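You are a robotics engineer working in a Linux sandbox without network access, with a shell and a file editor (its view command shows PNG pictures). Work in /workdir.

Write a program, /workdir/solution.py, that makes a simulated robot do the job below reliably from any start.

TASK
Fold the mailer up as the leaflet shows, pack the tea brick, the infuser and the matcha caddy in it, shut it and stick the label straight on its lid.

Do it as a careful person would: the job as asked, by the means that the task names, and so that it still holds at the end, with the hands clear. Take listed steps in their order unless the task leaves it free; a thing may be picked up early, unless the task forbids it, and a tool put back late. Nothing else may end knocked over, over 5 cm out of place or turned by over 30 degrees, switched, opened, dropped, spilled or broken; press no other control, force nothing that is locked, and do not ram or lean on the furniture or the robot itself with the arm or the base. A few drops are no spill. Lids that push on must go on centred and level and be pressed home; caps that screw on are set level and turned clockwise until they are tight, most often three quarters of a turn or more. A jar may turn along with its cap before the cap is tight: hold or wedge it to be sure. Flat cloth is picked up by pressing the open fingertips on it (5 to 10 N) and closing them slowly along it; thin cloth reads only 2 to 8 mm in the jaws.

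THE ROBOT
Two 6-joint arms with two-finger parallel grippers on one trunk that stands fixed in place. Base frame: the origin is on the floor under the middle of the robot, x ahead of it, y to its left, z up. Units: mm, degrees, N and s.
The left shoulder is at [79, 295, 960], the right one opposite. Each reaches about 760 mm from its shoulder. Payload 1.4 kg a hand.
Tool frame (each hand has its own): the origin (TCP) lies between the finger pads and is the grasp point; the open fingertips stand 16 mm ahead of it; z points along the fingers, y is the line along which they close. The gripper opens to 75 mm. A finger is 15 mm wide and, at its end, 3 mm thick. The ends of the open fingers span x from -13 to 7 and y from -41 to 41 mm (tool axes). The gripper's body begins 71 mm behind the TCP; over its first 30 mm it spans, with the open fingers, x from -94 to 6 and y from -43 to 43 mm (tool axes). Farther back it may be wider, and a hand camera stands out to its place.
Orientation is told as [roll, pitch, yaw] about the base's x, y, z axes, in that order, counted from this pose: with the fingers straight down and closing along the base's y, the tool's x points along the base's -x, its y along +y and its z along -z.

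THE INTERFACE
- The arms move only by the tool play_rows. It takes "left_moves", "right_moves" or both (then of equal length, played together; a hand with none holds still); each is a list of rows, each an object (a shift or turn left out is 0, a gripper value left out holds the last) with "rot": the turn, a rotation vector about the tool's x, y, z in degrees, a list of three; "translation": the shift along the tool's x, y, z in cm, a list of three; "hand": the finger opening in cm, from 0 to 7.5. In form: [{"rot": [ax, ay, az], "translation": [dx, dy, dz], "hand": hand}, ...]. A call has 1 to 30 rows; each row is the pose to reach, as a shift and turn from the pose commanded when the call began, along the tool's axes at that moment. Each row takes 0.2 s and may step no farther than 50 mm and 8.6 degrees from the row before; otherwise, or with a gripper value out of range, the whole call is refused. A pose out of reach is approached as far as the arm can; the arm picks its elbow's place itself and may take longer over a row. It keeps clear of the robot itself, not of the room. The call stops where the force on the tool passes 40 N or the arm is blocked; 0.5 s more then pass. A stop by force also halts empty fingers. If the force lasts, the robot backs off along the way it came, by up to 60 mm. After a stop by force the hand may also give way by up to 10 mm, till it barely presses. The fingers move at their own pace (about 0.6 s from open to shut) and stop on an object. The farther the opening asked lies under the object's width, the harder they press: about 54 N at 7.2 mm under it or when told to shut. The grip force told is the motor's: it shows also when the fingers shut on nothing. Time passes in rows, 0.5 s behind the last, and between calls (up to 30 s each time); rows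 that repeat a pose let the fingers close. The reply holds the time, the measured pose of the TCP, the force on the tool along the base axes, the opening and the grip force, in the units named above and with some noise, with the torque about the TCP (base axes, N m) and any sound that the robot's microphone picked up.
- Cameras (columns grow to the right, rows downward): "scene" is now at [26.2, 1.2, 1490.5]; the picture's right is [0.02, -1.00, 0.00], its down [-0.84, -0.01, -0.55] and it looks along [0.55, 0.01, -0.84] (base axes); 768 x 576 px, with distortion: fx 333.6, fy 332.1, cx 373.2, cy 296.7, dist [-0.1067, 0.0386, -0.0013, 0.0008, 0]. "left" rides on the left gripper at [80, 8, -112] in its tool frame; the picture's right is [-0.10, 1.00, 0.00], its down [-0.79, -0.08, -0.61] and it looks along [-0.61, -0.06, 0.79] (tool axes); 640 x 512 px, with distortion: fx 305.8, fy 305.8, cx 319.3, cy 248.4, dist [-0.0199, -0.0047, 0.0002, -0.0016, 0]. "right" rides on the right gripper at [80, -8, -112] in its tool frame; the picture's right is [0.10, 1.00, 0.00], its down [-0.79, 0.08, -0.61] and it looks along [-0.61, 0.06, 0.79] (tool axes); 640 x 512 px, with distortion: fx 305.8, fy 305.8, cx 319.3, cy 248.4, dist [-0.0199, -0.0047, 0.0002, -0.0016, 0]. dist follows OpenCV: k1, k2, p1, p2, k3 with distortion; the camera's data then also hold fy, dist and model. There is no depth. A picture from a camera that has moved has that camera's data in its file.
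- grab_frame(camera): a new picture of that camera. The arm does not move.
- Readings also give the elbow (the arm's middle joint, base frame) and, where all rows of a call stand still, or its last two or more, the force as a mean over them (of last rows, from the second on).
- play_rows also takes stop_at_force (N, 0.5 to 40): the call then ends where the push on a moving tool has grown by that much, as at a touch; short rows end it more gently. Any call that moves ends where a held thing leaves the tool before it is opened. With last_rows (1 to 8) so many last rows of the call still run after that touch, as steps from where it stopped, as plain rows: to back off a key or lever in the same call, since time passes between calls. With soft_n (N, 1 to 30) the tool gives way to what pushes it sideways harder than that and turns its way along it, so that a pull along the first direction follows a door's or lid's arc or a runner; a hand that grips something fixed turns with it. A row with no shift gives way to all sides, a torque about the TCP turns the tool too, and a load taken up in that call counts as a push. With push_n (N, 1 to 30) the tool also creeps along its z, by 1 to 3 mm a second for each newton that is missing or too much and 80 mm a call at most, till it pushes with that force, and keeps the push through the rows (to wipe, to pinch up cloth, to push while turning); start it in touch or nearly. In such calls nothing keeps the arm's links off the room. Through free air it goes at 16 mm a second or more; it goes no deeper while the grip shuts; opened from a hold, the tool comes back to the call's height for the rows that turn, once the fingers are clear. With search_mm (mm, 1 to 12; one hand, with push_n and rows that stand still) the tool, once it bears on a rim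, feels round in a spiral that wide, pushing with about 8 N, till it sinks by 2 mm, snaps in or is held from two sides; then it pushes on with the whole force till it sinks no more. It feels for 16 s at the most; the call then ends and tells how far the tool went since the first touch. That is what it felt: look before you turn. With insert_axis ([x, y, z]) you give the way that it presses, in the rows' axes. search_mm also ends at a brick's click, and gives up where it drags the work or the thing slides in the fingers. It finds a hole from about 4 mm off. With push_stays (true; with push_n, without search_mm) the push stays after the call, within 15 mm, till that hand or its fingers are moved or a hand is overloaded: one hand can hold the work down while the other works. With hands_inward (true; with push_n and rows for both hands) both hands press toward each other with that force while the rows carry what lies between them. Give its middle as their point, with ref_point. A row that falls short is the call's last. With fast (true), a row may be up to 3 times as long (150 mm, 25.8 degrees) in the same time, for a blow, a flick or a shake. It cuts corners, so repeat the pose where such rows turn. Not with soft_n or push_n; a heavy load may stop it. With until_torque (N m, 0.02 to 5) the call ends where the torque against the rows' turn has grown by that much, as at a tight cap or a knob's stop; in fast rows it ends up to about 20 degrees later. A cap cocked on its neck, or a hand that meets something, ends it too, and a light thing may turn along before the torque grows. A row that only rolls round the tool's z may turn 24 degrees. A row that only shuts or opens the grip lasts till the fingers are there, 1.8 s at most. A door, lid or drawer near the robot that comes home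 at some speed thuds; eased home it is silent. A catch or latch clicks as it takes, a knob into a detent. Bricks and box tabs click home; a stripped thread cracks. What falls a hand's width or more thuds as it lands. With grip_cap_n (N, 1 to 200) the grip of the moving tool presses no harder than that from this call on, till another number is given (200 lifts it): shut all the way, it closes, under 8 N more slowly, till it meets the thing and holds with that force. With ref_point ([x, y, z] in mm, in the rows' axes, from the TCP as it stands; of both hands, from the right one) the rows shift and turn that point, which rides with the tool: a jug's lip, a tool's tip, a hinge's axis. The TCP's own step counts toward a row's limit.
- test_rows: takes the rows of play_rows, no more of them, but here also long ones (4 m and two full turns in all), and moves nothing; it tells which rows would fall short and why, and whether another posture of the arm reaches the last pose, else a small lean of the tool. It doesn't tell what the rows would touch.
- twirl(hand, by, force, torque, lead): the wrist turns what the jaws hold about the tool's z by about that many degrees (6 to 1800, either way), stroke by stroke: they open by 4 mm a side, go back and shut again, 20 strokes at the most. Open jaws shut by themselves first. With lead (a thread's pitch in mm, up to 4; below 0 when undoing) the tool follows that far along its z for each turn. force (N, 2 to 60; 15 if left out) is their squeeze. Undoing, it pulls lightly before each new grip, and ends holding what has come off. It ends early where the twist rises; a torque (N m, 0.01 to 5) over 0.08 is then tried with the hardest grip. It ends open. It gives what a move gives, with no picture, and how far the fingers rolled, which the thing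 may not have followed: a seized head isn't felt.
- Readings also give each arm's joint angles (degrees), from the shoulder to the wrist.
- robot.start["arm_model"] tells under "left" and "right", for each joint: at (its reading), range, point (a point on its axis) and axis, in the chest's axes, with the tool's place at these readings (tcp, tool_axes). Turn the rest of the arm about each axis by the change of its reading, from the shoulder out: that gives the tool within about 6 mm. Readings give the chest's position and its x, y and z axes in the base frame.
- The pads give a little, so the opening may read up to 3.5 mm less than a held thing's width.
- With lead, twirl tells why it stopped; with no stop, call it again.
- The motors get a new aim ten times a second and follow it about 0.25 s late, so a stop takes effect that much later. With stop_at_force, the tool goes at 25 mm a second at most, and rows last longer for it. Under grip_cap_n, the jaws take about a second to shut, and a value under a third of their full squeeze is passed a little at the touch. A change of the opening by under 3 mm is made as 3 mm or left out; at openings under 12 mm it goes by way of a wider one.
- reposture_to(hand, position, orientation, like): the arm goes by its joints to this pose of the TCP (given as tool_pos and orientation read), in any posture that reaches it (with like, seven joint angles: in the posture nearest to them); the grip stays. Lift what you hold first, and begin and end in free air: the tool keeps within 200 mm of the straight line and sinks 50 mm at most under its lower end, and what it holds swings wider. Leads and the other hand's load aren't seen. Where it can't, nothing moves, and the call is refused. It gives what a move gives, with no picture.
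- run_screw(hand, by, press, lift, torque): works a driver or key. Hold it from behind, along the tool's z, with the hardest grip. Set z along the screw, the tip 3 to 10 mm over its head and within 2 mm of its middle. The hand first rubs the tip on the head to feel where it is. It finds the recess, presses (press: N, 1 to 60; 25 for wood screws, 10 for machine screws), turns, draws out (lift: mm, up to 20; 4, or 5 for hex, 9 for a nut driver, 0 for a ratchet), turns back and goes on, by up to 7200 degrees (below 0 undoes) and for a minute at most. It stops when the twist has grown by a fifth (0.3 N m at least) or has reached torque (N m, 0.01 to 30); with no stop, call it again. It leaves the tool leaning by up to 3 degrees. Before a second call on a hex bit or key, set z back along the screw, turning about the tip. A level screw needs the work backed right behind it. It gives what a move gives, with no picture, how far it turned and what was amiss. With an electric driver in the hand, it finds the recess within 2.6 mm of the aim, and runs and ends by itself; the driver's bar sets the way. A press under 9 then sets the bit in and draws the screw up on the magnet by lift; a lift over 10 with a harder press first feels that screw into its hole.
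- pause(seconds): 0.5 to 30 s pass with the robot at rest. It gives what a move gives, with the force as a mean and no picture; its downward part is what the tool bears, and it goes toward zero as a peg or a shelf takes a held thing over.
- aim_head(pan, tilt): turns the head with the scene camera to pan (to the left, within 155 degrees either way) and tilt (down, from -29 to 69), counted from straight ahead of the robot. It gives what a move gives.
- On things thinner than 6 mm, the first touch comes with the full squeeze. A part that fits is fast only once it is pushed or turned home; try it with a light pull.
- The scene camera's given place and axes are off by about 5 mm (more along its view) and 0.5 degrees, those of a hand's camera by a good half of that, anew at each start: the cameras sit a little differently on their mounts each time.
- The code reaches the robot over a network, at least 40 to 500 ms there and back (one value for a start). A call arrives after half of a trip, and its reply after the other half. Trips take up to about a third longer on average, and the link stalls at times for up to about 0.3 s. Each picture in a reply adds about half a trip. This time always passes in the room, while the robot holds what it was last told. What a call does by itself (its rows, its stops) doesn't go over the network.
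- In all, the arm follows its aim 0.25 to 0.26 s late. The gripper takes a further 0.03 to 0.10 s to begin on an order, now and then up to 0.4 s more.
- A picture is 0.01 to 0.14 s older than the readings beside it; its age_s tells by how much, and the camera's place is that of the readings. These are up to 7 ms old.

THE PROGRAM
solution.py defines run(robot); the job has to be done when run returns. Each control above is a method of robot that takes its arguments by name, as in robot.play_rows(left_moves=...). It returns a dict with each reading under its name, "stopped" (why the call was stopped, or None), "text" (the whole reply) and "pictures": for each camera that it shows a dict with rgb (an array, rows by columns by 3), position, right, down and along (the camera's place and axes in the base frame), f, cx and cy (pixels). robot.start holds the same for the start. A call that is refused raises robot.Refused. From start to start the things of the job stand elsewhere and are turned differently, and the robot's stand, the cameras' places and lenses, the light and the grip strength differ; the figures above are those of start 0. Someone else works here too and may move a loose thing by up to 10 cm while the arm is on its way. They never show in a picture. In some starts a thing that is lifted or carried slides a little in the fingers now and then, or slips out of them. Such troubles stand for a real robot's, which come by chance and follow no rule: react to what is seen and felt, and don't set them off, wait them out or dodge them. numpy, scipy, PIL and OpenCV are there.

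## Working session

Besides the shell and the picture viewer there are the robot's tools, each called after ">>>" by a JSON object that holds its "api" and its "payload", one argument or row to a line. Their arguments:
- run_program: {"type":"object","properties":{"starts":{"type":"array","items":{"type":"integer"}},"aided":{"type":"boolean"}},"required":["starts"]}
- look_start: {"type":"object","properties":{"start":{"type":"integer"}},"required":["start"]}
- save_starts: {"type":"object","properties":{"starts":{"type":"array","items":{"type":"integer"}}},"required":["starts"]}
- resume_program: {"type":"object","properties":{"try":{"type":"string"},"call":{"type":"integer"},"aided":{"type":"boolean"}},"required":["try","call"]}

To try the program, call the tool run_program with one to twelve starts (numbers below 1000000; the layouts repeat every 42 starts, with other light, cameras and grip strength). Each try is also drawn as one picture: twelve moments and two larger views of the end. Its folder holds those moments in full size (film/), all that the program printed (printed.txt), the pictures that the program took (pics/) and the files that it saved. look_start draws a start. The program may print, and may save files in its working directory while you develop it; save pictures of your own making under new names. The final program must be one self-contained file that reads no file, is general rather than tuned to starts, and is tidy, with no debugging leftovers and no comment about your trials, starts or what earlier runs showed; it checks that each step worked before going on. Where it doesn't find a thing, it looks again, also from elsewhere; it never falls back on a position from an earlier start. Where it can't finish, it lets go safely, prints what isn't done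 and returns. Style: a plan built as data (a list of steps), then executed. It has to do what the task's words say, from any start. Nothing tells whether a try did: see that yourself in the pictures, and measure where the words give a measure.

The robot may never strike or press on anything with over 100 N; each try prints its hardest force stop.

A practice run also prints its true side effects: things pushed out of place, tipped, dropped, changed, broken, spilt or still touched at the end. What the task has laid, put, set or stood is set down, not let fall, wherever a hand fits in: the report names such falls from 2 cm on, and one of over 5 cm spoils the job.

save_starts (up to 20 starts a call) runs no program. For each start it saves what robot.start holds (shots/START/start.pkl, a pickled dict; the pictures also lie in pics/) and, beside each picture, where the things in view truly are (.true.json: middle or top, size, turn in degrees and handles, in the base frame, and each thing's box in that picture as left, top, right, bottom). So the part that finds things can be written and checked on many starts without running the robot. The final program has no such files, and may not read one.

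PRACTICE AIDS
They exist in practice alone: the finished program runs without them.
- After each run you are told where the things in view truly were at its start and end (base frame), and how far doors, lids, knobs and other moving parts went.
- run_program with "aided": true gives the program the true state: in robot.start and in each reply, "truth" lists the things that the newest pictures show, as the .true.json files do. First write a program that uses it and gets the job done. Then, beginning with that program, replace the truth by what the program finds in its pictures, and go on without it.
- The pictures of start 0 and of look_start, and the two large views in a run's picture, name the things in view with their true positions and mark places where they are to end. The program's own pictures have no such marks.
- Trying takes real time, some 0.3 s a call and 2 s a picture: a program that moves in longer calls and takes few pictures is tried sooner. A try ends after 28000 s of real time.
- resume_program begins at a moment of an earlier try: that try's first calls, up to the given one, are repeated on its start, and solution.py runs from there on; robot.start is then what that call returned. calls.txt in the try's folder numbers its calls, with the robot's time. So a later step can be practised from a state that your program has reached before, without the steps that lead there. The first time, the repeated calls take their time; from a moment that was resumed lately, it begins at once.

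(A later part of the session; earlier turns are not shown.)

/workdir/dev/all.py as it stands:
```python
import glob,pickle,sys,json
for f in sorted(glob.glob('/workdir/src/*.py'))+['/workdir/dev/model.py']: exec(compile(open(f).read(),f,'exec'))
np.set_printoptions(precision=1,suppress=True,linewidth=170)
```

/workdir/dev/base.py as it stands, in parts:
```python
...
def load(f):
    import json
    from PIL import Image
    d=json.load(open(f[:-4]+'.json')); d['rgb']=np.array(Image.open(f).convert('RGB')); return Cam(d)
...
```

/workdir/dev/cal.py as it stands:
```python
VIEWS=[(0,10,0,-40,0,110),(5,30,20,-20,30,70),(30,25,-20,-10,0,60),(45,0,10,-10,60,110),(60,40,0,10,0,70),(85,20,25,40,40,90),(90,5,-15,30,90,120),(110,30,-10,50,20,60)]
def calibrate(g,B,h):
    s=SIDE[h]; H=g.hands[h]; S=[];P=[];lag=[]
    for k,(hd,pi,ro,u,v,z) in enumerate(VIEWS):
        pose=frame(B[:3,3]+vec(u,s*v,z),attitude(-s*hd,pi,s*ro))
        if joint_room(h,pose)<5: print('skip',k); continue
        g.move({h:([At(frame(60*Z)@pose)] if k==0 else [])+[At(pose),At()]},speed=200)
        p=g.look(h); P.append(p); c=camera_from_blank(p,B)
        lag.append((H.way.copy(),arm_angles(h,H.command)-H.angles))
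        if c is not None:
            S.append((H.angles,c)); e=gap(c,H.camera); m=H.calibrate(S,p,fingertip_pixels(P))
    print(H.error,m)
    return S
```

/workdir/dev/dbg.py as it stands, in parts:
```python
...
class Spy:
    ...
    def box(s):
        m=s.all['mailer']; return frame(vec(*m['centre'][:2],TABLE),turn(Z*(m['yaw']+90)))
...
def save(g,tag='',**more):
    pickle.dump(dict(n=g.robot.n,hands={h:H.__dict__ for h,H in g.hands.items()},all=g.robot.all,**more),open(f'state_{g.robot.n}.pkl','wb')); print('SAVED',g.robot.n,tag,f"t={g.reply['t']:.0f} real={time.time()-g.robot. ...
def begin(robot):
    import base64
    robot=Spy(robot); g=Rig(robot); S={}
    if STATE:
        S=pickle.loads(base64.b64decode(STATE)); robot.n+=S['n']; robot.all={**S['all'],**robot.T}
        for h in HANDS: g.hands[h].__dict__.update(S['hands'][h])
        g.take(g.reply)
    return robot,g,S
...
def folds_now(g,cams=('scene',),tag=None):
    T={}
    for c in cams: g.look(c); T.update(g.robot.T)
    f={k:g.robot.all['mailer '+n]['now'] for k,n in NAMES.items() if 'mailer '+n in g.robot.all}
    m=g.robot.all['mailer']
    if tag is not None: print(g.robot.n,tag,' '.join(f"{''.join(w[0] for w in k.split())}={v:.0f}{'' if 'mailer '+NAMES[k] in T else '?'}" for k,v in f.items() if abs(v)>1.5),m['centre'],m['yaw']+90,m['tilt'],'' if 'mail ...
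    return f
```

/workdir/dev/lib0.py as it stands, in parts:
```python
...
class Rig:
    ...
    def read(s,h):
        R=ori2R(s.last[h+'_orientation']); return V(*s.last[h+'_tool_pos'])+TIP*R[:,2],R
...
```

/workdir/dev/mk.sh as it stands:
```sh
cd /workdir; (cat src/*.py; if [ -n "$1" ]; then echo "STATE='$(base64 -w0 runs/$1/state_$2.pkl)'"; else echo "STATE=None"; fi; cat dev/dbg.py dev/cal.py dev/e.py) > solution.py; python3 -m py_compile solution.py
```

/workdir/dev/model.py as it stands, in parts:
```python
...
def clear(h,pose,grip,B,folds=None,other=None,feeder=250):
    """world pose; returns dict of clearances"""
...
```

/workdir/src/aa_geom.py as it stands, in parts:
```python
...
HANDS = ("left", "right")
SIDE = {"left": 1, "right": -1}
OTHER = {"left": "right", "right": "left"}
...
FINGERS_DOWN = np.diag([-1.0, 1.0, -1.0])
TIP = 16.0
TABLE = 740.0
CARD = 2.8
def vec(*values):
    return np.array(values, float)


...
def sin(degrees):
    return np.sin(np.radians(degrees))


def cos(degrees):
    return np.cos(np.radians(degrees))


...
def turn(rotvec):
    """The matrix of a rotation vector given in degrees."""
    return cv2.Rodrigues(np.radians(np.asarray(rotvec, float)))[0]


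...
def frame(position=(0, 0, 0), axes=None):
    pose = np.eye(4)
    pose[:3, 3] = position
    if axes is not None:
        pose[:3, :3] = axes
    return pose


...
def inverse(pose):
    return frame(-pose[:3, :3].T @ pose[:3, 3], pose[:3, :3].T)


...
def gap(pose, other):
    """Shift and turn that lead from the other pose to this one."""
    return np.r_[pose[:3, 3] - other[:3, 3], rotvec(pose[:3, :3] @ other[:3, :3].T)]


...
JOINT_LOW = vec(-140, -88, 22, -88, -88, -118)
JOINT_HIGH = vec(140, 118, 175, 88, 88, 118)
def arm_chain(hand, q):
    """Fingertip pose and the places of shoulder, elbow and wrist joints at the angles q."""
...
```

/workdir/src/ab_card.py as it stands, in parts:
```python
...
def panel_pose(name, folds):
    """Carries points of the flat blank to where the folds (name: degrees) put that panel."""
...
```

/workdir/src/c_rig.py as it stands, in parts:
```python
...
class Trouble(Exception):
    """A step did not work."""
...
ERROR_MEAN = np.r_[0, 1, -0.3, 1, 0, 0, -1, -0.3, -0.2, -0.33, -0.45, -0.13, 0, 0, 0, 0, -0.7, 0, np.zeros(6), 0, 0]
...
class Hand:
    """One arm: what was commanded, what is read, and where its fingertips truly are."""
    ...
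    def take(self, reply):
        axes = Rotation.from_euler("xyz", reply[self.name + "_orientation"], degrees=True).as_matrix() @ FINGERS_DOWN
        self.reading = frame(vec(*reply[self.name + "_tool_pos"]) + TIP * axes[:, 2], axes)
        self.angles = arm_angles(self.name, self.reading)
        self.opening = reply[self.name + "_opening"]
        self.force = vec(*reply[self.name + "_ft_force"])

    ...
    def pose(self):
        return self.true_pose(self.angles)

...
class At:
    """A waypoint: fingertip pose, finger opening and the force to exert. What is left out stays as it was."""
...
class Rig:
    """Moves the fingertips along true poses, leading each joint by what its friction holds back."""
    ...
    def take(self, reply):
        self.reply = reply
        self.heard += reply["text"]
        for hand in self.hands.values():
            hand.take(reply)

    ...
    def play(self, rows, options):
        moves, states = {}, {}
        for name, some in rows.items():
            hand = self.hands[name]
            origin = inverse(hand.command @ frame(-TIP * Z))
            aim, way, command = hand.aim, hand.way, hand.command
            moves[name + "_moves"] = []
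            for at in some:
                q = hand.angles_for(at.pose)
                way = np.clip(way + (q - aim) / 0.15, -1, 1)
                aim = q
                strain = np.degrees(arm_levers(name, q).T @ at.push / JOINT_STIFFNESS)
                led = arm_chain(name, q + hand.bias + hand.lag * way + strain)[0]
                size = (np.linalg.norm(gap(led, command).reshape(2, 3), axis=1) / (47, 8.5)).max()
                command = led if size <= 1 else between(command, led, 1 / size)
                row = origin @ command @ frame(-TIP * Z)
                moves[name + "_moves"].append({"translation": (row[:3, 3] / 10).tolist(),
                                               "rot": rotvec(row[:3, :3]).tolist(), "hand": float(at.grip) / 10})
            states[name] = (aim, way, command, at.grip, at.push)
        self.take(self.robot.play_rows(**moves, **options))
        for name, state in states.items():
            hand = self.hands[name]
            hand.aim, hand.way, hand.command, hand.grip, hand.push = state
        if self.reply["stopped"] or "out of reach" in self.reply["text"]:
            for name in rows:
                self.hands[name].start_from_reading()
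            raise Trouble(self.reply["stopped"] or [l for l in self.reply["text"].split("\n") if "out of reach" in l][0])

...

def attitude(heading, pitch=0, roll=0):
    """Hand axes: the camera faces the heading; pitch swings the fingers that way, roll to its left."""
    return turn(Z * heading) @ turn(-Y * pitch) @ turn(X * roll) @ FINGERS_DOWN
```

```bash
cd /workdir; python3 - <<'EOF'
s=open('src/c_rig.py').read()
s=s.replace("""                led = arm_chain(name, q + hand.bias + hand.lag * way + strain)[0]
""","""                if (q < JOINT_LOW - 3).any() or (q > JOINT_HIGH + 3).any():
                    raise Trouble(f"the {name} hand cannot reach {at.pose[:3, 3].round()}")
                led = arm_chain(name, np.clip(q + hand.bias + hand.lag * way + strain, JOINT_LOW, JOINT_HIGH - 1))[0]
""")
open('src/c_rig.py','w').write(s)
EOF
python3 - <<'EOF'
import pickle
m=pickle.load(open('/workdir/shots/1/start.pkl','rb'))['arm_model']['left']
print([j['range'] for j in m['joints']] if 'joints' in m else m)
EOF
cat > dev/t11.py <<'EOF'
exec(open('dev/all.py').read())
def wingpose(w,e,phi,flip,l=0):
    F=panel_pose('left wing',{'back':w,'left wing':e,'lid':l})
    z=-vec(sin(phi),cos(phi),0); y=Z*flip
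    return F@frame(vec(165,100,1.4),np.column_stack([np.cross(y,z),y,z]))
for x0 in (370,395,430):
  for phi in (-30,-15,0,15):
   for flip in (1,-1):
    for y0 in (-130,0,150):
     B=frame(vec(x0,y0,TABLE)); row=[]
     for w,l in ((18,0),(60,0),(90,-10),(130,-25),(168,-45)):
        best=max((min(min(clear('left',B@wingpose(w,e,phi,flip,l),3,B).items(),key=lambda t:t[1])[::-1],(12,'ok'))+(-abs(e),e)) for e in range(-10,41,10))
        row.append(best)
     if min(b[0] for b in row)>0: print(x0,y0,phi,flip,' '.join(f'{b[1][:2]}:{b[0]:.0f}@{b[3]}' for b in row))
EOF
python3 dev/t11.py
```

```text
{'at': [-45.84, 22.95, 0.0, 82.22, 74.24, 90.65, -45.68], 'range': [[-148.0, 173.0], [-88.0, 118.0], [0.0, 0.0], [2.0, 175.0], [-88.0, 88.0], [2.0, 178.0], [-118.0, 118.0]], 'point': [[60.0, 300.0, -40.9], [74.0, 314.3, 0.0], [74.0, 314.3, 0.0], [145.7, 388.2, 243.1], [321.3, 569.1, 236.9], [349.4, 598.0, 163.3], [321.8, 570.2, 127.6]], 'axis': [[0.0, 0.0, -1.0], [-0.7174, 0.6967, 0.0], [0.0, 0.0, 0.0], [-0.7174, 0.6967, 0.0], [-0.7174, 0.6967, 0.0], [0.6967, 0.7173, 0.0103], [0.001, -0.0153, 0.9999]], 'slides': [False, False, False, False, False, False, False], 'tcp': [277.7, 572.0, -3.3], 'tool_axes': [[-1.0, -0.0028, 0.0009], [-0.0028, 0.9999, 0.0154], [-0.001, 0.0153, -0.9999]]}
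```

```bash
cd /workdir; sed -i 's/for x0 in (370,395,430)/for x0 in (370,400)/; s/if min(b\[0\] for b in row)>0:/if sorted(b[0] for b in row)[1]>0:/; s/range(-10,41,10)/range(-30,41,10)/' dev/t11.py; python3 dev/t11.py
```

```text
370 -130 0 -1 ok:12@30 ok:12@30 J4:6@40 tr:-1@-20 J6:3@-30
370 0 15 1 tr:-24@10 ok:12@0 ok:12@0 ok:12@0 ok:12@-30
370 150 15 1 J4:-13@20 ok:12@20 ok:12@10 J6:3@30 J4:10@-30
370 -130 15 -1 J3:-1@30 ok:12@10 ok:12@0 ok:12@-10 ok:12@-30
370 0 15 -1 ok:12@40 ok:12@10 ok:12@0 ok:12@-10 tr:-1@-10
400 0 15 1 tr:-23@10 ok:12@0 ok:12@0 ok:12@0 ok:12@-30
400 150 15 1 J6:-16@30 ok:12@20 ok:12@10 J5:8@20 J4:4@-30
400 -130 15 -1 J3:-54@30 ok:12@10 ok:12@0 ok:12@-10 ok:12@-30
```

```bash
cd /workdir; cat > dev/t11.py <<'EOF'
exec(open('dev/all.py').read())
from scipy.optimize import minimize
def wingpose(w,e,phi,flip,l=0):
    F=panel_pose('left wing',{'back':w,'left wing':e,'lid':l})
    z=-vec(sin(phi),cos(phi),0); y=Z*flip
    return F@frame(vec(172,100,1.4),np.column_stack([np.cross(y,z),y,z]))
def score(x,x0,y0,flip,show=False):
    yaw,phi,e0,e1,e2=x; B=frame(vec(x0,y0,TABLE),turn(Z*yaw)); r=[]
    for w,l in ((18,0),(55,0),(90,-10),(130,-25),(168,-45)):
        r.append(min(clear('left',B@wingpose(w,np.interp(w,(18,90,168),(e0,e1,e2)),phi,flip,l),3,B).items(),key=lambda t:t[1]))
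    if show: print(x0,y0,flip,x,' '.join(f'{k[:2]}:{v:.0f}' for k,v in r))
    return sum(max(0,15-v)**2 for k,v in r)+0.01*(yaw**2+e0**2+e1**2+e2**2+phi**2)+max(0,-e2-10)**2+max(0,-e1-10)**2+max(0,abs(yaw)-38)**2
for flip in (1,-1):
 for x0 in (390,450):
  for y0 in (-130,0,150):
    best=min((minimize(score,vec(yw,ph,25,10,0),args=(x0,y0,flip),method='BFGS',options=dict(maxiter=25,eps=0.05)) for yw,ph in ((10,15),(30,25))),key=lambda r:r.fun)
    score(best.x,x0,y0,flip,True)
EOF
time python3 dev/t11.py
```

```text
390 -130 1 [ 19.9   6.6  16.6 -37.4 -35.8] J6:-10 J6:-26 J6:-2 J6:10 ta:14
390 0 1 [-1.1 16.4 13.1  2.5 -1.8] J6:-15 J6:-1 J5:15 J5:15 ta:-10
390 150 1 [ 10.   17.   18.3   7.5 -15.5] J4:-4 tr:16 J5:18 tr:19 tr:8
450 -130 1 [ 21.3   7.3  14.4 -36.3 -31.2] tr:-10 J6:-26 J5:-1 J6:6 ta:10
450 0 1 [ 28.4  42.4   9.6 -40.2 -12.7] J4:-14 tr:12 J4:12 J6:14 J6:-3
450 150 1 [25.4 24.9 13.5 -3.3 -1.4] J4:-11 tr:10 J5:22 J5:24 ta:4
390 -130 -1 [22.2 21.7 22.8  2.9 -5.7] tr:15 tr:39 tr:41 J3:29 tr:15
390 0 -1 [ 15.3  26.6  29.2   4.4 -12. ] J3:15 J5:32 J5:32 J3:25 J3:12
390 150 -1 [22.2 17.5 23.1  6.5  3.6] tr:15 J5:21 J5:17 J3:17 pl:-1
450 -130 -1 [20.6 23.5 27.   6.2 -6.2] J3:15 J5:44 tr:48 tr:34 tr:14
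450 0 -1 [22.  22.1 22.8 -0.2 -5.2] tr:15 J5:28 J5:29 J3:29 tr:15
450 150 -1 [ 25.7  18.1  34.4   0.9 -11.4] J3:17 J5:25 J5:17 J5:19 tr:16
real	0m37.670s
user	0m37.689s
sys	0m0.103s
```

```bash
cd /workdir; python3 - <<'EOF'
s=open('src/c_rig.py').read()
s=s[:s.index("def attitude")].rstrip()+"\n"
open('src/c_rig.py','w').write(s)
EOF
cat >> dev/dbg.py <<'EOF'
def attitude(heading, pitch=0, roll=0):
    return turn(Z * heading) @ turn(-Y * pitch) @ turn(X * roll) @ FINGERS_DOWN
def _locate(s):
    s.park(); s.folds=folds_now(s.rig,tag='locate'); s.box=s.rig.robot.box()
Job.locate=_locate
def peek(s,tag='',cams=('scene','left','right')):
    I=inverse(s.box); g=s.rig
    print('   ',' '.join(f"{h[0]}{(I@H.pose)[:3,3].round()}d{(I[:3,:3]@gap(H.pose,H.goal)[:3]).round()}F{(I[:3,:3]@H.force).round()}g{H.opening}" for h,H in g.hands.items()).replace('. ',' ').replace('.]',']').replace('  ',' '))
    folds_now(g,cams,tag)
Job.peek=peek
def start(robot):
    robot,g,S=begin(robot); j=Job(g); j.__dict__.update(S.get('job',{}))
    if 'job' not in S and 'mailer' in robot.all: j.box=robot.box()
    sys.stdout=open('log.txt','w',1)
    return j
def keep(j,tag=''): save(j.rig,tag,job={k:v for k,v in j.__dict__.items() if k!='rig'})
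EOF
cat > src/e_job.py <<'EOF'


# ---------------------------------------------------------------- working on the mailer

MIRROR = np.diag([1.0, -1.0, 1.0, 1.0])


def lean(back, out, spin):
    """Axes of the left hand: it leans toward the lid and to the left; spin turns its camera from the front to the left."""
    return turn((-out, back, 0)) @ turn(-Z * spin) @ FINGERS_DOWN


def to(point, axes, finger=0, **more):
    """A waypoint in the mailer's frame; the tip of a finger that far along the closing line goes to the point."""
    return At(frame(point, axes) @ frame((-2, -finger, 0)), **more)


class Job:
    def __init__(self, rig):
        self.rig = rig
        self.hands = rig.hands
        self.box = frame((400, 0, TABLE))
        self.folds = {}

    def placed(self, hand, at):
        """Paths are written for the left hand; the right hand takes their mirror image."""
        mirror = np.eye(4) if hand == "left" else MIRROR
        at = copy.copy(at)
        if at.pose is not None:
            at.pose = self.box @ mirror @ at.pose @ mirror
        if at.push is not None:
            at.push = (self.box @ mirror)[:3, :3] @ at.push
        return at

    def move(self, hand, path, other=None, **options):
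        paths = {hand: path, OTHER[hand]: other} if other else {hand: path}
        self.rig.move({name: [self.placed(name, at) for at in some] for name, some in paths.items()}, **options)

    def park(self):
        self.rig.move({hand: [At(frame((380, s * max(300, 290 + s * self.box[1, 3]), 890), lean(-25, s * 10, s * 20)))]
                       for hand, s in SIDE.items()}, speed=220)

    def hold(self, hand, point=(0, 55), axes=lean(0, 35, 90), grip=55, force=22):
        self.move(hand, [to((*point, 110), axes, grip=grip, speed=220), to((*point, 12), axes),
                         to((*point, CARD), axes, speed=25), At(push=-force * Z)])

    def let_go(self, hand):
        self.rig.move({hand: [At(push=0, rows=3), At(frame(100 * Z) @ self.hands[hand].goal)]})

    def drag(self, target):
        hand = "left" if self.box[1, 3] + target[1, 3] > 0 else "right"
        self.hold(hand, (0, 30), force=9)
        goal = target @ inverse(self.box) @ self.hands[hand].goal
        self.rig.move({hand: [At(goal, rows=8), At(push=0, rows=8)]}, speed=60)
        self.let_go(hand)
        self.box = target
        self.locate()

    def prise(self, hand, edge, way, axes, roll=38):
        """One finger presses on the card while the other, squeezing against a flap's edge, is rolled upward."""
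        way = vec(*way, 0)
        rest, sign = vec(*edge, CARD) - 70 * way, -np.sign(axes[:, 1] @ way)

        def rolled(angle, opening, **more):
            return to(rest, turn(np.cross(way, Z) * (angle - 1.5)) @ axes, sign * opening / 2, **more)

        start = rolled(0, 75, speed=20)
        self.move(hand, [At(frame(70 * Z) @ start.pose, 75, speed=220), At(frame(10 * Z) @ start.pose), start,
                         At(push=-27 * Z), rolled(0, 69, grip=40, rows=6), rolled(3, 69, rows=3)], grip_cap_n=10)
        width = self.hands[hand].opening
        self.move(hand, [rolled(22, width - 2, rows=10), rolled(roll, width - 8, rows=6)], grip_cap_n=14)
        self.peek('prise')
        self.move(hand, [At(grip=75, rows=3)], grip_cap_n=200)
        self.let_go(hand)

    def raise_back(self):
        def wing(back, lid, bend, out=0, tilt=0, **more):
            pose = inverse(panel_pose("front", {"front": tilt})) @ panel_pose("left wing", {"back": back, "lid": lid, "left wing": bend})
            along = -vec(sin(22), cos(22), 0)
            return At(pose @ frame(vec(170, 98, CARD / 2) - out * along, np.column_stack([np.cross(-Z, along), -Z, along])), **more)

        self.hold("right", (-88, 50), lean(-20, 25, 45), grip=0, force=12)
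        self.peek('seesaw')
        at = wing(0, 0, 26, tilt=11).pose
        self.move("left", [At(frame((15, 55, 40)) @ at, 50, speed=220), At(frame((15, 45, 3)) @ at), At(at, speed=60), At(grip=0, rows=6)])
        self.peek('pinch')
        self.rig.move({"right": [At(push=0, rows=3), At(frame(40 * Z) @ self.hands["right"].goal)]})
        low = lean(-35, 0, 0)
        self.move("right", [to((-38, 35, 45), low, grip=70), to((-38, 35, 15), low)])
        self.move("left", [wing(22, 0, 24)], [to((-38, 35, CARD), low, speed=25), At(push=-22 * Z)])
        self.peek('held')
        for back, lid, bend in ((55, 0, 13), (90, -10, 3), (130, -30, -2), (168, -60, -7), (130, -45, 0), (90, -25, 3)):
            self.move("left", [wing(back, lid, bend)], speed=60)
            self.peek(f'{back},{lid}')
        self.move("left", [At(grip=50, rows=3), wing(90, -25, 3, out=60)])
        self.let_go("right")
EOF
cat > dev/fake.py <<'EOF'
# offline: runs job methods on a perfect robot and prints least clearances
exec(open('/workdir/dev/all.py').read())
class Fake:
    class Refused(Exception): pass
    def __init__(s):
        s.p={h:frame((380,300*SIDE[h],890),lean(-25,10*SIDE[h],20*SIDE[h])) for h in HANDS}; s.g={h:75. for h in HANDS}; s.start=s.reply(); s.t=0
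    def reply(s):
        r=dict(text='',stopped=None,t=0)
        for h in HANDS:
            r[h+'_tool_pos']=(s.p[h]@frame(-TIP*Z))[:3,3]; r[h+'_orientation']=Rotation.from_matrix(s.p[h][:3,:3]@FINGERS_DOWN).as_euler('xyz',degrees=True)
            r[h+'_opening']=68 if s.g[h]==40 else max(s.g[h],2.); r[h+'_ft_force']=(0,0,0)
        return r
WORST={}; ROWS=[0]
def fake_play(g,rows,options):
    f=g.robot; n=len(next(iter(rows.values()))); ROWS[0]+=n+3
    import traceback; where=[x for x in traceback.extract_stack() if '/src/' in x.filename and x.name not in('move',)]
    where='>'.join(f'{x.name}:{x.lineno}' for x in where[-2:])
    for i in range(n):
        for h,some in rows.items(): f.p[h],f.g[h]=some[i].pose,some[i].grip
        if i%2 and i<n-1: continue
        for h in rows:
            for k,v in clear(h,f.p[h],f.g[h],J.box,None,(f.p[OTHER[h]],f.g[OTHER[h]]),FEEDER[0]).items():
                key=(where,h[0],k); WORST[key]=min(WORST.get(key,99),v)
    g.take(f.reply())
    for h,some in rows.items():
        H=g.hands[h]; H.aim=H.angles; H.grip=some[-1].grip; H.push=some[-1].push; H.command=f.p[h]
Rig.play=fake_play; Job.peek=lambda *a,**k:None; Job.locate=lambda s,*a,**k:s.park(); ERROR_MEAN[:]=0; FEEDER=[260]
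Hand.goal=property(lambda s:J.rig.robot.p[s.name])
def trial(fn,poses,lim=8):
    global J
    for x,y,yaw in poses:
        J=Job(Rig(Fake())); J.box=frame((x,y,TABLE),turn(Z*yaw)); WORST.clear(); ROWS[0]=0; fn(J)
        print((x,y,yaw),f'{ROWS[0]/5:.0f}s',' | '.join(f'{w} {h} {k}={v:.0f}' for (w,h,k),v in WORST.items() if v<lim))
EOF
cat > dev/t11.py <<'EOF'
exec(open('dev/fake.py').read())
P=lambda yaw,xs=(400,450):[(x,y,yaw) for x in xs for y in (-130,0,150)]
trial(lambda j:(j.park(),j.raise_back(),j.park()),P(22))
trial(lambda j:(j.park(),j.prise('left',(-110,60),(-1,0),lean(0,25,90)),j.park()),P(0)+P(22))
EOF
python3 dev/t11.py
```

```text
(400, -130, 22) 32s 
(400, 0, 22) 32s 
(400, 150, 22) 33s raise_back:85 l J4=2 | raise_back:85 l J3=-70 | raise_back:90 l J3=-17
(450, -130, 22) 32s 
(450, 0, 22) 32s raise_back:85 l J3=-33
(450, 150, 22) 33s raise_back:85 l J4=-17 | raise_back:85 l table=-57 | raise_back:85 l J3=-145 | raise_back:90 l J3=-90 | raise_back:93 l J3=-24 | raise_back:95 l J4=8
(400, -130, 0) 19s prise:74>let_go:48 l J4=-14
(400, 0, 0) 19s prise:74>let_go:48 l J4=4
(400, 150, 0) 20s park:40 l J4=3 | prise:74>let_go:48 l J4=-1
(450, -130, 0) 19s park:40 l J3=-24 | prise:71 l J3=-57 | prise:73 l J3=-57 | prise:74>let_go:48 l J3=-78
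(450, 0, 0) 19s prise:71 l J4=5 | prise:73 l J4=5 | prise:74>let_go:48 l J4=-12 | park:40 l J4=0
(450, 150, 0) 20s park:40 l J4=-5 | prise:71 l J4=5 | prise:73 l J4=5 | prise:74>let_go:48 l J4=-11
(400, -130, 22) 19s 
(400, 0, 22) 17s 
(400, 150, 22) 18s 
(450, -130, 22) 19s 
(450, 0, 22) 17s 
(450, 150, 22) 18s 
```

```bash
cd /workdir; sed -i 's/At(frame((15, 55, 40)) @ at, 50, speed=220), At(frame((15, 45, 3)) @ at)/At(frame((-10, 50, 30)) @ at, 50, speed=220), At(frame((-5, 45, 3)) @ at)/' src/e_job.py; cat > dev/e.py <<'EOF'
def run(robot):
    j=start(robot); j.locate()
    j.drag(frame((415,-33,TABLE),turn(Z*22)))
    j.prise('left',(-110,30),(-1,0),lean(0,20,90)); j.locate(); keep(j,'prised')
    j.raise_back(); j.locate(); keep(j,'back')
EOF
sh dev/mk.sh 006_start1 31; cat > dev/l <<'EOF'
#!/bin/sh
cd /workdir; n=$(ls runs | tail -1 | cut -d_ -f1); for d in runs/${n}_*; do echo "== $d"; cat $d/log.txt | tail -${1:-200}; done
EOF
chmod +x dev/l
```

```text
(no output)
```

>>> {"api": "resume_program", "payload": {
  "try": "006_start1",
  "call": 31,
  "aided": true
}}

```text
start 1: the program crashed; ended at 71 s after 8 calls; force stops 1, the hardest at 40 N; side effects: to box is still touched; picture: runs/026_start1/film.png
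truly, at the start (base frame, mm): mailer middle [392.0, -33.0, 741.0], turned -89.0 degrees; tea brick middle [466.0, 345.0, 755.0], turned -75.0 degrees; mailer inside top [396.0, -33.0, 743.0], turned -89.0 degrees; infuser middle [546.0, 365.0, 757.0], turned -79.0 degrees; matcha caddy middle [386.0, 338.0, 757.0], turned -79.0 degrees; label middle [458.0, -340.0, 815.0], turned -92.0 degrees; label feeder middle [498.0, -341.0, 777.0], turned -92.0 degrees; mailer right inner wall middle [396.0, -215.0, 741.0], turned to 0.0 degrees (shut 90.0, open 0.0); mailer right wall top middle [395.0, -185.0, 741.0], turned to 0.0 degrees (shut 90.0, open 0.0); order tray middle [470.0, 349.0, 744.0], turned -79.0 degrees; mailer right front ear middle [313.0, -149.0, 741.0], turned to -0.0 degrees (shut 90.0, open 0.0); mailer right outer wall middle [395.0, -154.0, 741.0], turned to -0.0 degrees (shut 90.0, open 0.0); mailer right back ear middle [476.0, -146.0, 741.0], turned to 0.0 degrees (shut 90.0, open 0.0); mailer front wall middle [309.0, -35.0, 741.0], turned to 0.0 degrees (shut 90.0, open 0.0)
truly, at the end (base frame, mm): mailer middle [405.0, -26.0, 741.0], turned -88.0 degrees; tea brick middle [466.0, 345.0, 755.0], turned -75.0 degrees; mailer inside top [409.0, -26.0, 743.0], turned -88.0 degrees; infuser middle [546.0, 365.0, 757.0], turned -79.0 degrees; matcha caddy middle [386.0, 338.0, 757.0], turned -79.0 degrees; label middle [458.0, -340.0, 815.0], turned -92.0 degrees; mailer front wall middle [323.0, -29.0, 742.0], turned to 0.3 degrees (shut 90.0, open 0.0); mailer left front ear middle [319.0, 85.0, 742.0], turned to 0.0 degrees (shut 90.0, open 0.0); mailer left outer wall middle [401.0, 95.0, 742.0], turned to 0.3 degrees (shut 90.0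, open 0.0); mailer right front ear middle [328.0, -144.0, 742.0], turned to 0.0 degrees (shut 90.0, open 0.0); mailer left wall top middle [400.0, 125.0, 742.0], turned to 0.0 degrees (shut 90.0, open 0.0); mailer back wall middle [488.0, -23.0, 742.0], turned to -0.0 degrees (shut 90.0, open 0.0); mailer left inner wall middle [398.0, 156.0, 742.0], turned to 0.0 degrees (shut 90.0, open 0.0); mailer right outer wall middle [410.0, -147.0, 742.0], turned to 0.0 degrees (shut 90.0, open 0.0); label feeder middle [498.0, -341.0, 777.0], turned -92.0 degrees; mailer left back ear middle [483.0, 91.0, 742.0], turned to 0.0 degrees (shut 90.0, open 0.0)
truly, parts that move: mailer right inner wall turns from 90 (shut) to 0 (open) degrees: 0 at the start, 0 to 0 on the way, -0 at the end; mailer right wall top turns from 90 (shut) to 0 (open) degrees: 0 at the start, 0 to 0 on the way, -0 at the end; mailer right front ear turns from 90 (shut) to 0 (open) degrees: -0 at the start, -0 to -0 on the way, 0 at the end; mailer right outer wall turns from 90 (shut) to 0 (open) degrees: -0 at the start, -0 to -0 on the way, 0 at the end; mailer right back ear turns from 90 (shut) to 0 (open) degrees: 0 at the start, 0 to 0 on the way, 0 at the end; mailer front wall turns from 90 (shut) to 0 (open) degrees: 0 at the start, 0 to 0.3 on the way, 0.3 at the end; mailer left inner wall turns from 90 (shut) to 0 (open) degrees: 0 at the start, 0 to 0 on the way, 0 at the end; mailer left wall top turns from 90 (shut) to 0 (open) degrees: 0 at the start, 0 to 0 on the way, 0 at the end
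Traceback (most recent call last):
  File "solution.py", line 686, in run
    j.prise('left',(-110,30),(-1,0),lean(0,20,90)); j.locate(); keep(j,'prised')
    ~~~~~~~^^^^^^^^^^^^^^^^^^^^^^^^^^^^^^^^^^^^^^^
  File "solution.py", line 576, in prise
    self.move(hand, [At(frame(70 * Z) @ start.pose, 75, speed=220), At(frame(10 * Z) @ start.pose), start,
    ~~~~~~~~~^^^^^^^^^^^^^^^^^^^^^^^^^^^^^^^^^^^^^^^^^^^^^^^^^^^^^^^^^^^^^^^^^^^^^^^^^^^^^^^^^^^^^^^^^^^^^
  File "solution.py", line 545, in move
    self.rig.move({name: [self.placed(name, at) for at in some] for name, some in paths.items()}, **options)
    ~~~~~~~~~~~~~^^^^^^^^^^^^^^^^^^^^^^^^^^^^^^^^^^^^^^^^^^^^^^^^^^^^^^^^^^^^^^^^^^^^^^^^^^^^^^^^^^^^^^^^^^^
  File "solution.py", line 469, in move
    self.play({name: some[first:first + 30] for name, some in rows.items()}, options)
    ~~~~~~~~~^^^^^^^^^^^^^^^^^^^^^^^^^^^^^^^^^^^^^^^^^^^^^^^^^^^^^^^^^^^^^^^^^^^^^^^^
  File "solution.py", line 499, in play
    raise Trouble(self.reply["stopped"] or [l for l in self.reply["text"].split("\n") if "out of reach" in l][0])
<run_path>.Trouble: stopped in row 26 (left hand): the force on the tool passed its limit at 40 N (the readings are from after the stop); the commanded pose is now the measured one
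```

```bash
cd /workdir; dev/l
```

```text
== runs/026_start1
33 locate  [392.0, -33.0, 741.0] 1.0 0 
38 locate  [405.0, -26.0, 742.0] 2.0 0 
   NOTE 39 ['stops so far: 1, the hardest at 40 N', 'stopped in row 26 (left hand): the force on the tool passed its limit at 40 N (the readings are from after the stop); the commanded pose is now the measured one']
```

```bash
cd /workdir && ls && ls src dev && wc -l src/* dev/*.py && cat src/aa_geom.py src/ab_card.py
```

```text
__pycache__
dev
pics
runs
shots
solution.py
src
start0
dev:
all.py
base.py
cal.py
calfit.pkl
cam.py
dbg.py
e.py
fake.py
fit.py
kin.py
l
lay.py
lib0.py
mk.sh
model.py
mont.py
t1.py
t10.py
t11.py
t2.py
t3.py
t4.py
t5.py
t6.py
t7.py
t8.py
t9.py

src:
aa_geom.py
ab_card.py
b_camera.py
c_rig.py
e_job.py
  129 src/aa_geom.py
   45 src/ab_card.py
  153 src/b_camera.py
  181 src/c_rig.py
   96 src/e_job.py
    3 dev/all.py
  110 dev/base.py
   13 dev/cal.py
   25 dev/cam.py
   64 dev/dbg.py
    5 dev/e.py
   33 dev/fake.py
   49 dev/fit.py
   36 dev/kin.py
   19 dev/lay.py
   51 dev/lib0.py
   56 dev/model.py
   15 dev/mont.py
   29 dev/t1.py
   10 dev/t10.py
    4 dev/t11.py
    8 dev/t2.py
   20 dev/t3.py
    9 dev/t4.py
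   37 dev/t5.py
   48 dev/t6.py
   15 dev/t7.py
    7 dev/t8.py
   35 dev/t9.py
 1305 total
import copy

import cv2
import numpy as np
from scipy import ndimage
from scipy.optimize import least_squares
from scipy.spatial import cKDTree
from scipy.spatial.transform import Rotation

# ---------------------------------------------------------------- geometry

HANDS = ("left", "right")
SIDE = {"left": 1, "right": -1}
OTHER = {"left": "right", "right": "left"}
X, Y, Z = np.eye(3)
FINGERS_DOWN = np.diag([-1.0, 1.0, -1.0])
TIP = 16.0
TABLE = 740.0
CARD = 2.8


def vec(*values):
    return np.array(values, float)


def unit(v):
    v = np.asarray(v, float)
    return v / np.linalg.norm(v, axis=-1, keepdims=True)


def sin(degrees):
    return np.sin(np.radians(degrees))


def cos(degrees):
    return np.cos(np.radians(degrees))


def atan(y, x):
    return np.degrees(np.arctan2(y, x))


def turn(rotvec):
    """The matrix of a rotation vector given in degrees."""
    return cv2.Rodrigues(np.radians(np.asarray(rotvec, float)))[0]


def rotvec(matrix):
    return Rotation.from_matrix(matrix).as_rotvec(degrees=True)


def frame(position=(0, 0, 0), axes=None):
    pose = np.eye(4)
    pose[:3, 3] = position
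    if axes is not None:
        pose[:3, :3] = axes
    return pose


def nudge(six):
    """The pose of a shift (mm) and a rotation vector (degrees)."""
    return frame(six[:3], turn(six[3:6]))


def inverse(pose):
    return frame(-pose[:3, :3].T @ pose[:3, 3], pose[:3, :3].T)


def carry(pose, points):
    return np.asarray(points, float) @ pose[:3, :3].T + pose[:3, 3]


def gap(pose, other):
    """Shift and turn that lead from the other pose to this one."""
    return np.r_[pose[:3, 3] - other[:3, 3], rotvec(pose[:3, :3] @ other[:3, :3].T)]


# ---------------------------------------------------------------- the arms

UPPER_ARM, FOREARM, ELBOW_CRANK, WRIST_LINK = 264.0, 252.24, 13.76, 74.0
WRIST_TO_TIP = vec(44.0, 0.0, 166.3 + TIP)
JOINT_LOW = vec(-140, -88, 22, -88, -88, -118)
JOINT_HIGH = vec(140, 118, 175, 88, 88, 118)


def arm_chain(hand, q):
    """Fingertip pose and the places of shoulder, elbow and wrist joints at the angles q."""
    swing = turn(Z * q[0])
    pitch = q[1] + q[2] - 90 + q[3]
    shoulder = vec(60, 300 * SIDE[hand], 960) + 20 * swing[:, 0]
    elbow = shoulder + UPPER_ARM * swing @ vec(sin(q[1]), 0, cos(q[1]))
    lean = q[1] + q[2] - ELBOW_CRANK
    cuff = elbow + FOREARM * swing @ vec(sin(lean), 0, cos(lean))
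    link = swing @ turn(Y * pitch)
    wrist = cuff + WRIST_LINK * link[:, 0]
    axes = link @ turn(Z * q[4]) @ turn(Y * 90) @ turn(Z * q[5])
    return frame(wrist + axes @ WRIST_TO_TIP, axes), [shoulder, elbow, cuff, wrist, wrist + 60 * link[:, 2]]


def arm_levers(hand, q):
    """How the fingertips move with each joint, in metres per radian."""
    pose, (shoulder, elbow, cuff, wrist, motor) = arm_chain(hand, q)
    across = turn(Z * q[0])[:, 1]
    axes = [Z, across, across, across, unit(motor - wrist), pose[:3, 2]]
    pivots = [vec(60, 300 * SIDE[hand], 0), shoulder, elbow, cuff, wrist, wrist]
    return np.cross(axes, pose[:3, 3] - pivots).T / 1000


def arm_angles(hand, pose):
    """The joint angles that put the fingertips at the pose."""
    axes = pose[:3, :3]
    wrist = pose[:3, 3] - axes @ WRIST_TO_TIP - vec(60, 300 * SIDE[hand], 960)
    swing = atan(wrist[1], wrist[0])
    local = turn(-Z * swing) @ axes
    pitch = atan(-local[2, 2], local[0, 2])
    splay = atan(local[1, 2], np.hypot(local[0, 2], local[2, 2]))
    rest = (turn(Y * pitch) @ turn(Z * splay) @ turn(Y * 90)).T @ local
    out = np.hypot(wrist[0], wrist[1]) - 20 - WRIST_LINK * cos(pitch)
    up = wrist[2] + WRIST_LINK * sin(pitch)
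    cosine = (out**2 + up**2 - UPPER_ARM**2 - FOREARM**2) / (2 * UPPER_ARM * FOREARM)
    bend = np.degrees(np.arccos(np.clip(cosine, -1, 1))) - 200 * max(cosine - 1, 0)
    lift = 90 - atan(up, out) - atan(FOREARM * sin(bend), UPPER_ARM + FOREARM * cos(bend))
    elbow = bend + ELBOW_CRANK
    return vec(swing, lift, elbow, pitch - lift - elbow + 90, splay, atan(rest[1, 0], rest[0, 0]))


def joint_room(hand, pose):
    q = arm_angles(hand, pose)
    return min((q - JOINT_LOW).min(), (JOINT_HIGH - q).min())


# ---------------------------------------------------------------- the mailer
# Its frame: u toward the lid, v to the left, z up from the table, origin under the middle of the base.


def both_sides(half):
    return half + [(u, -v) for u, v in half[::-1] if v]


def panel_table():
    """name: (parent, a point on the crease, the way out from the crease, outline), all on the flat blank."""
    table = {
        "base": (None, None, None, both_sides([(-55.5, 93.3), (55.5, 93.3)])),
        "front": ("base", (-55.5, 0), (-1, 0),
                  both_sides([(-99.5, 0), (-101, 5.5), (-105, 9.3), (-110, 11), (-110, 90), (-55.5, 90)])),
        "back": ("base", (55.5, 0), (1, 0), both_sides([(55.5, 90), (110.4, 90)])),
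        "lid": ("back", (110.4, 0), (1, 0), both_sides([(110.4, 82.6), (218, 82.6)])),
        "tuck": ("lid", (218, 0), (1, 0),
                 both_sides([(218, 77), (245, 77), (253.4, 75.3), (260.6, 70.6), (265.3, 63.4), (267, 55)]))}
    for side, s in SIDE.items():
        ear = [(59, 90), (59, 136), (62.5, 140), (92.7, 140), (106.5, 116.5), (108, 90)]
        for name, parent, crease, outline in (
                ("front ear", "front", 90, [(-u, v) for u, v in ear[::-1]]),
                ("back ear", "back", 90, ear),
                ("outer", "base", 93.3, [(-56.7, 93.3), (-56.7, 148.3), (56.7, 148.3), (56.7, 93.3)]),
                ("top", side + " outer", 148.3, [(-53.3, 148.3), (-53, 155.1), (53, 155.1), (53.3, 148.3)]),
                ("inner", side + " top", 155.1, [(-53, 155.1), (-50.5, 207), (50.5, 207), (53, 155.1)]),
                ("wing", "lid", 82.6, [(113.3, 82.6), (115, 91), (120, 99.5), (126, 106.3), (133, 111.7),
                                       (145, 119.5), (158.5, 127), (195, 127), (210, 82.6)])):
            table[f"{side} {name}"] = (parent, (0, s * crease), (0, s), [(u, s * v) for u, v in outline[::s]])
    return table


PANELS = panel_table()


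def panel_pose(name, folds):
    """Carries points of the flat blank to where the folds (name: degrees) put that panel."""
    parent, crease, way, _ = PANELS[name]
    if parent is None:
        return np.eye(4)
    pivot = vec(*crease, CARD / 2)
    axes = turn(vec(way[1], -way[0], 0) * folds.get(name, 0))
    return panel_pose(parent, folds) @ frame(pivot - axes @ pivot, axes)
```

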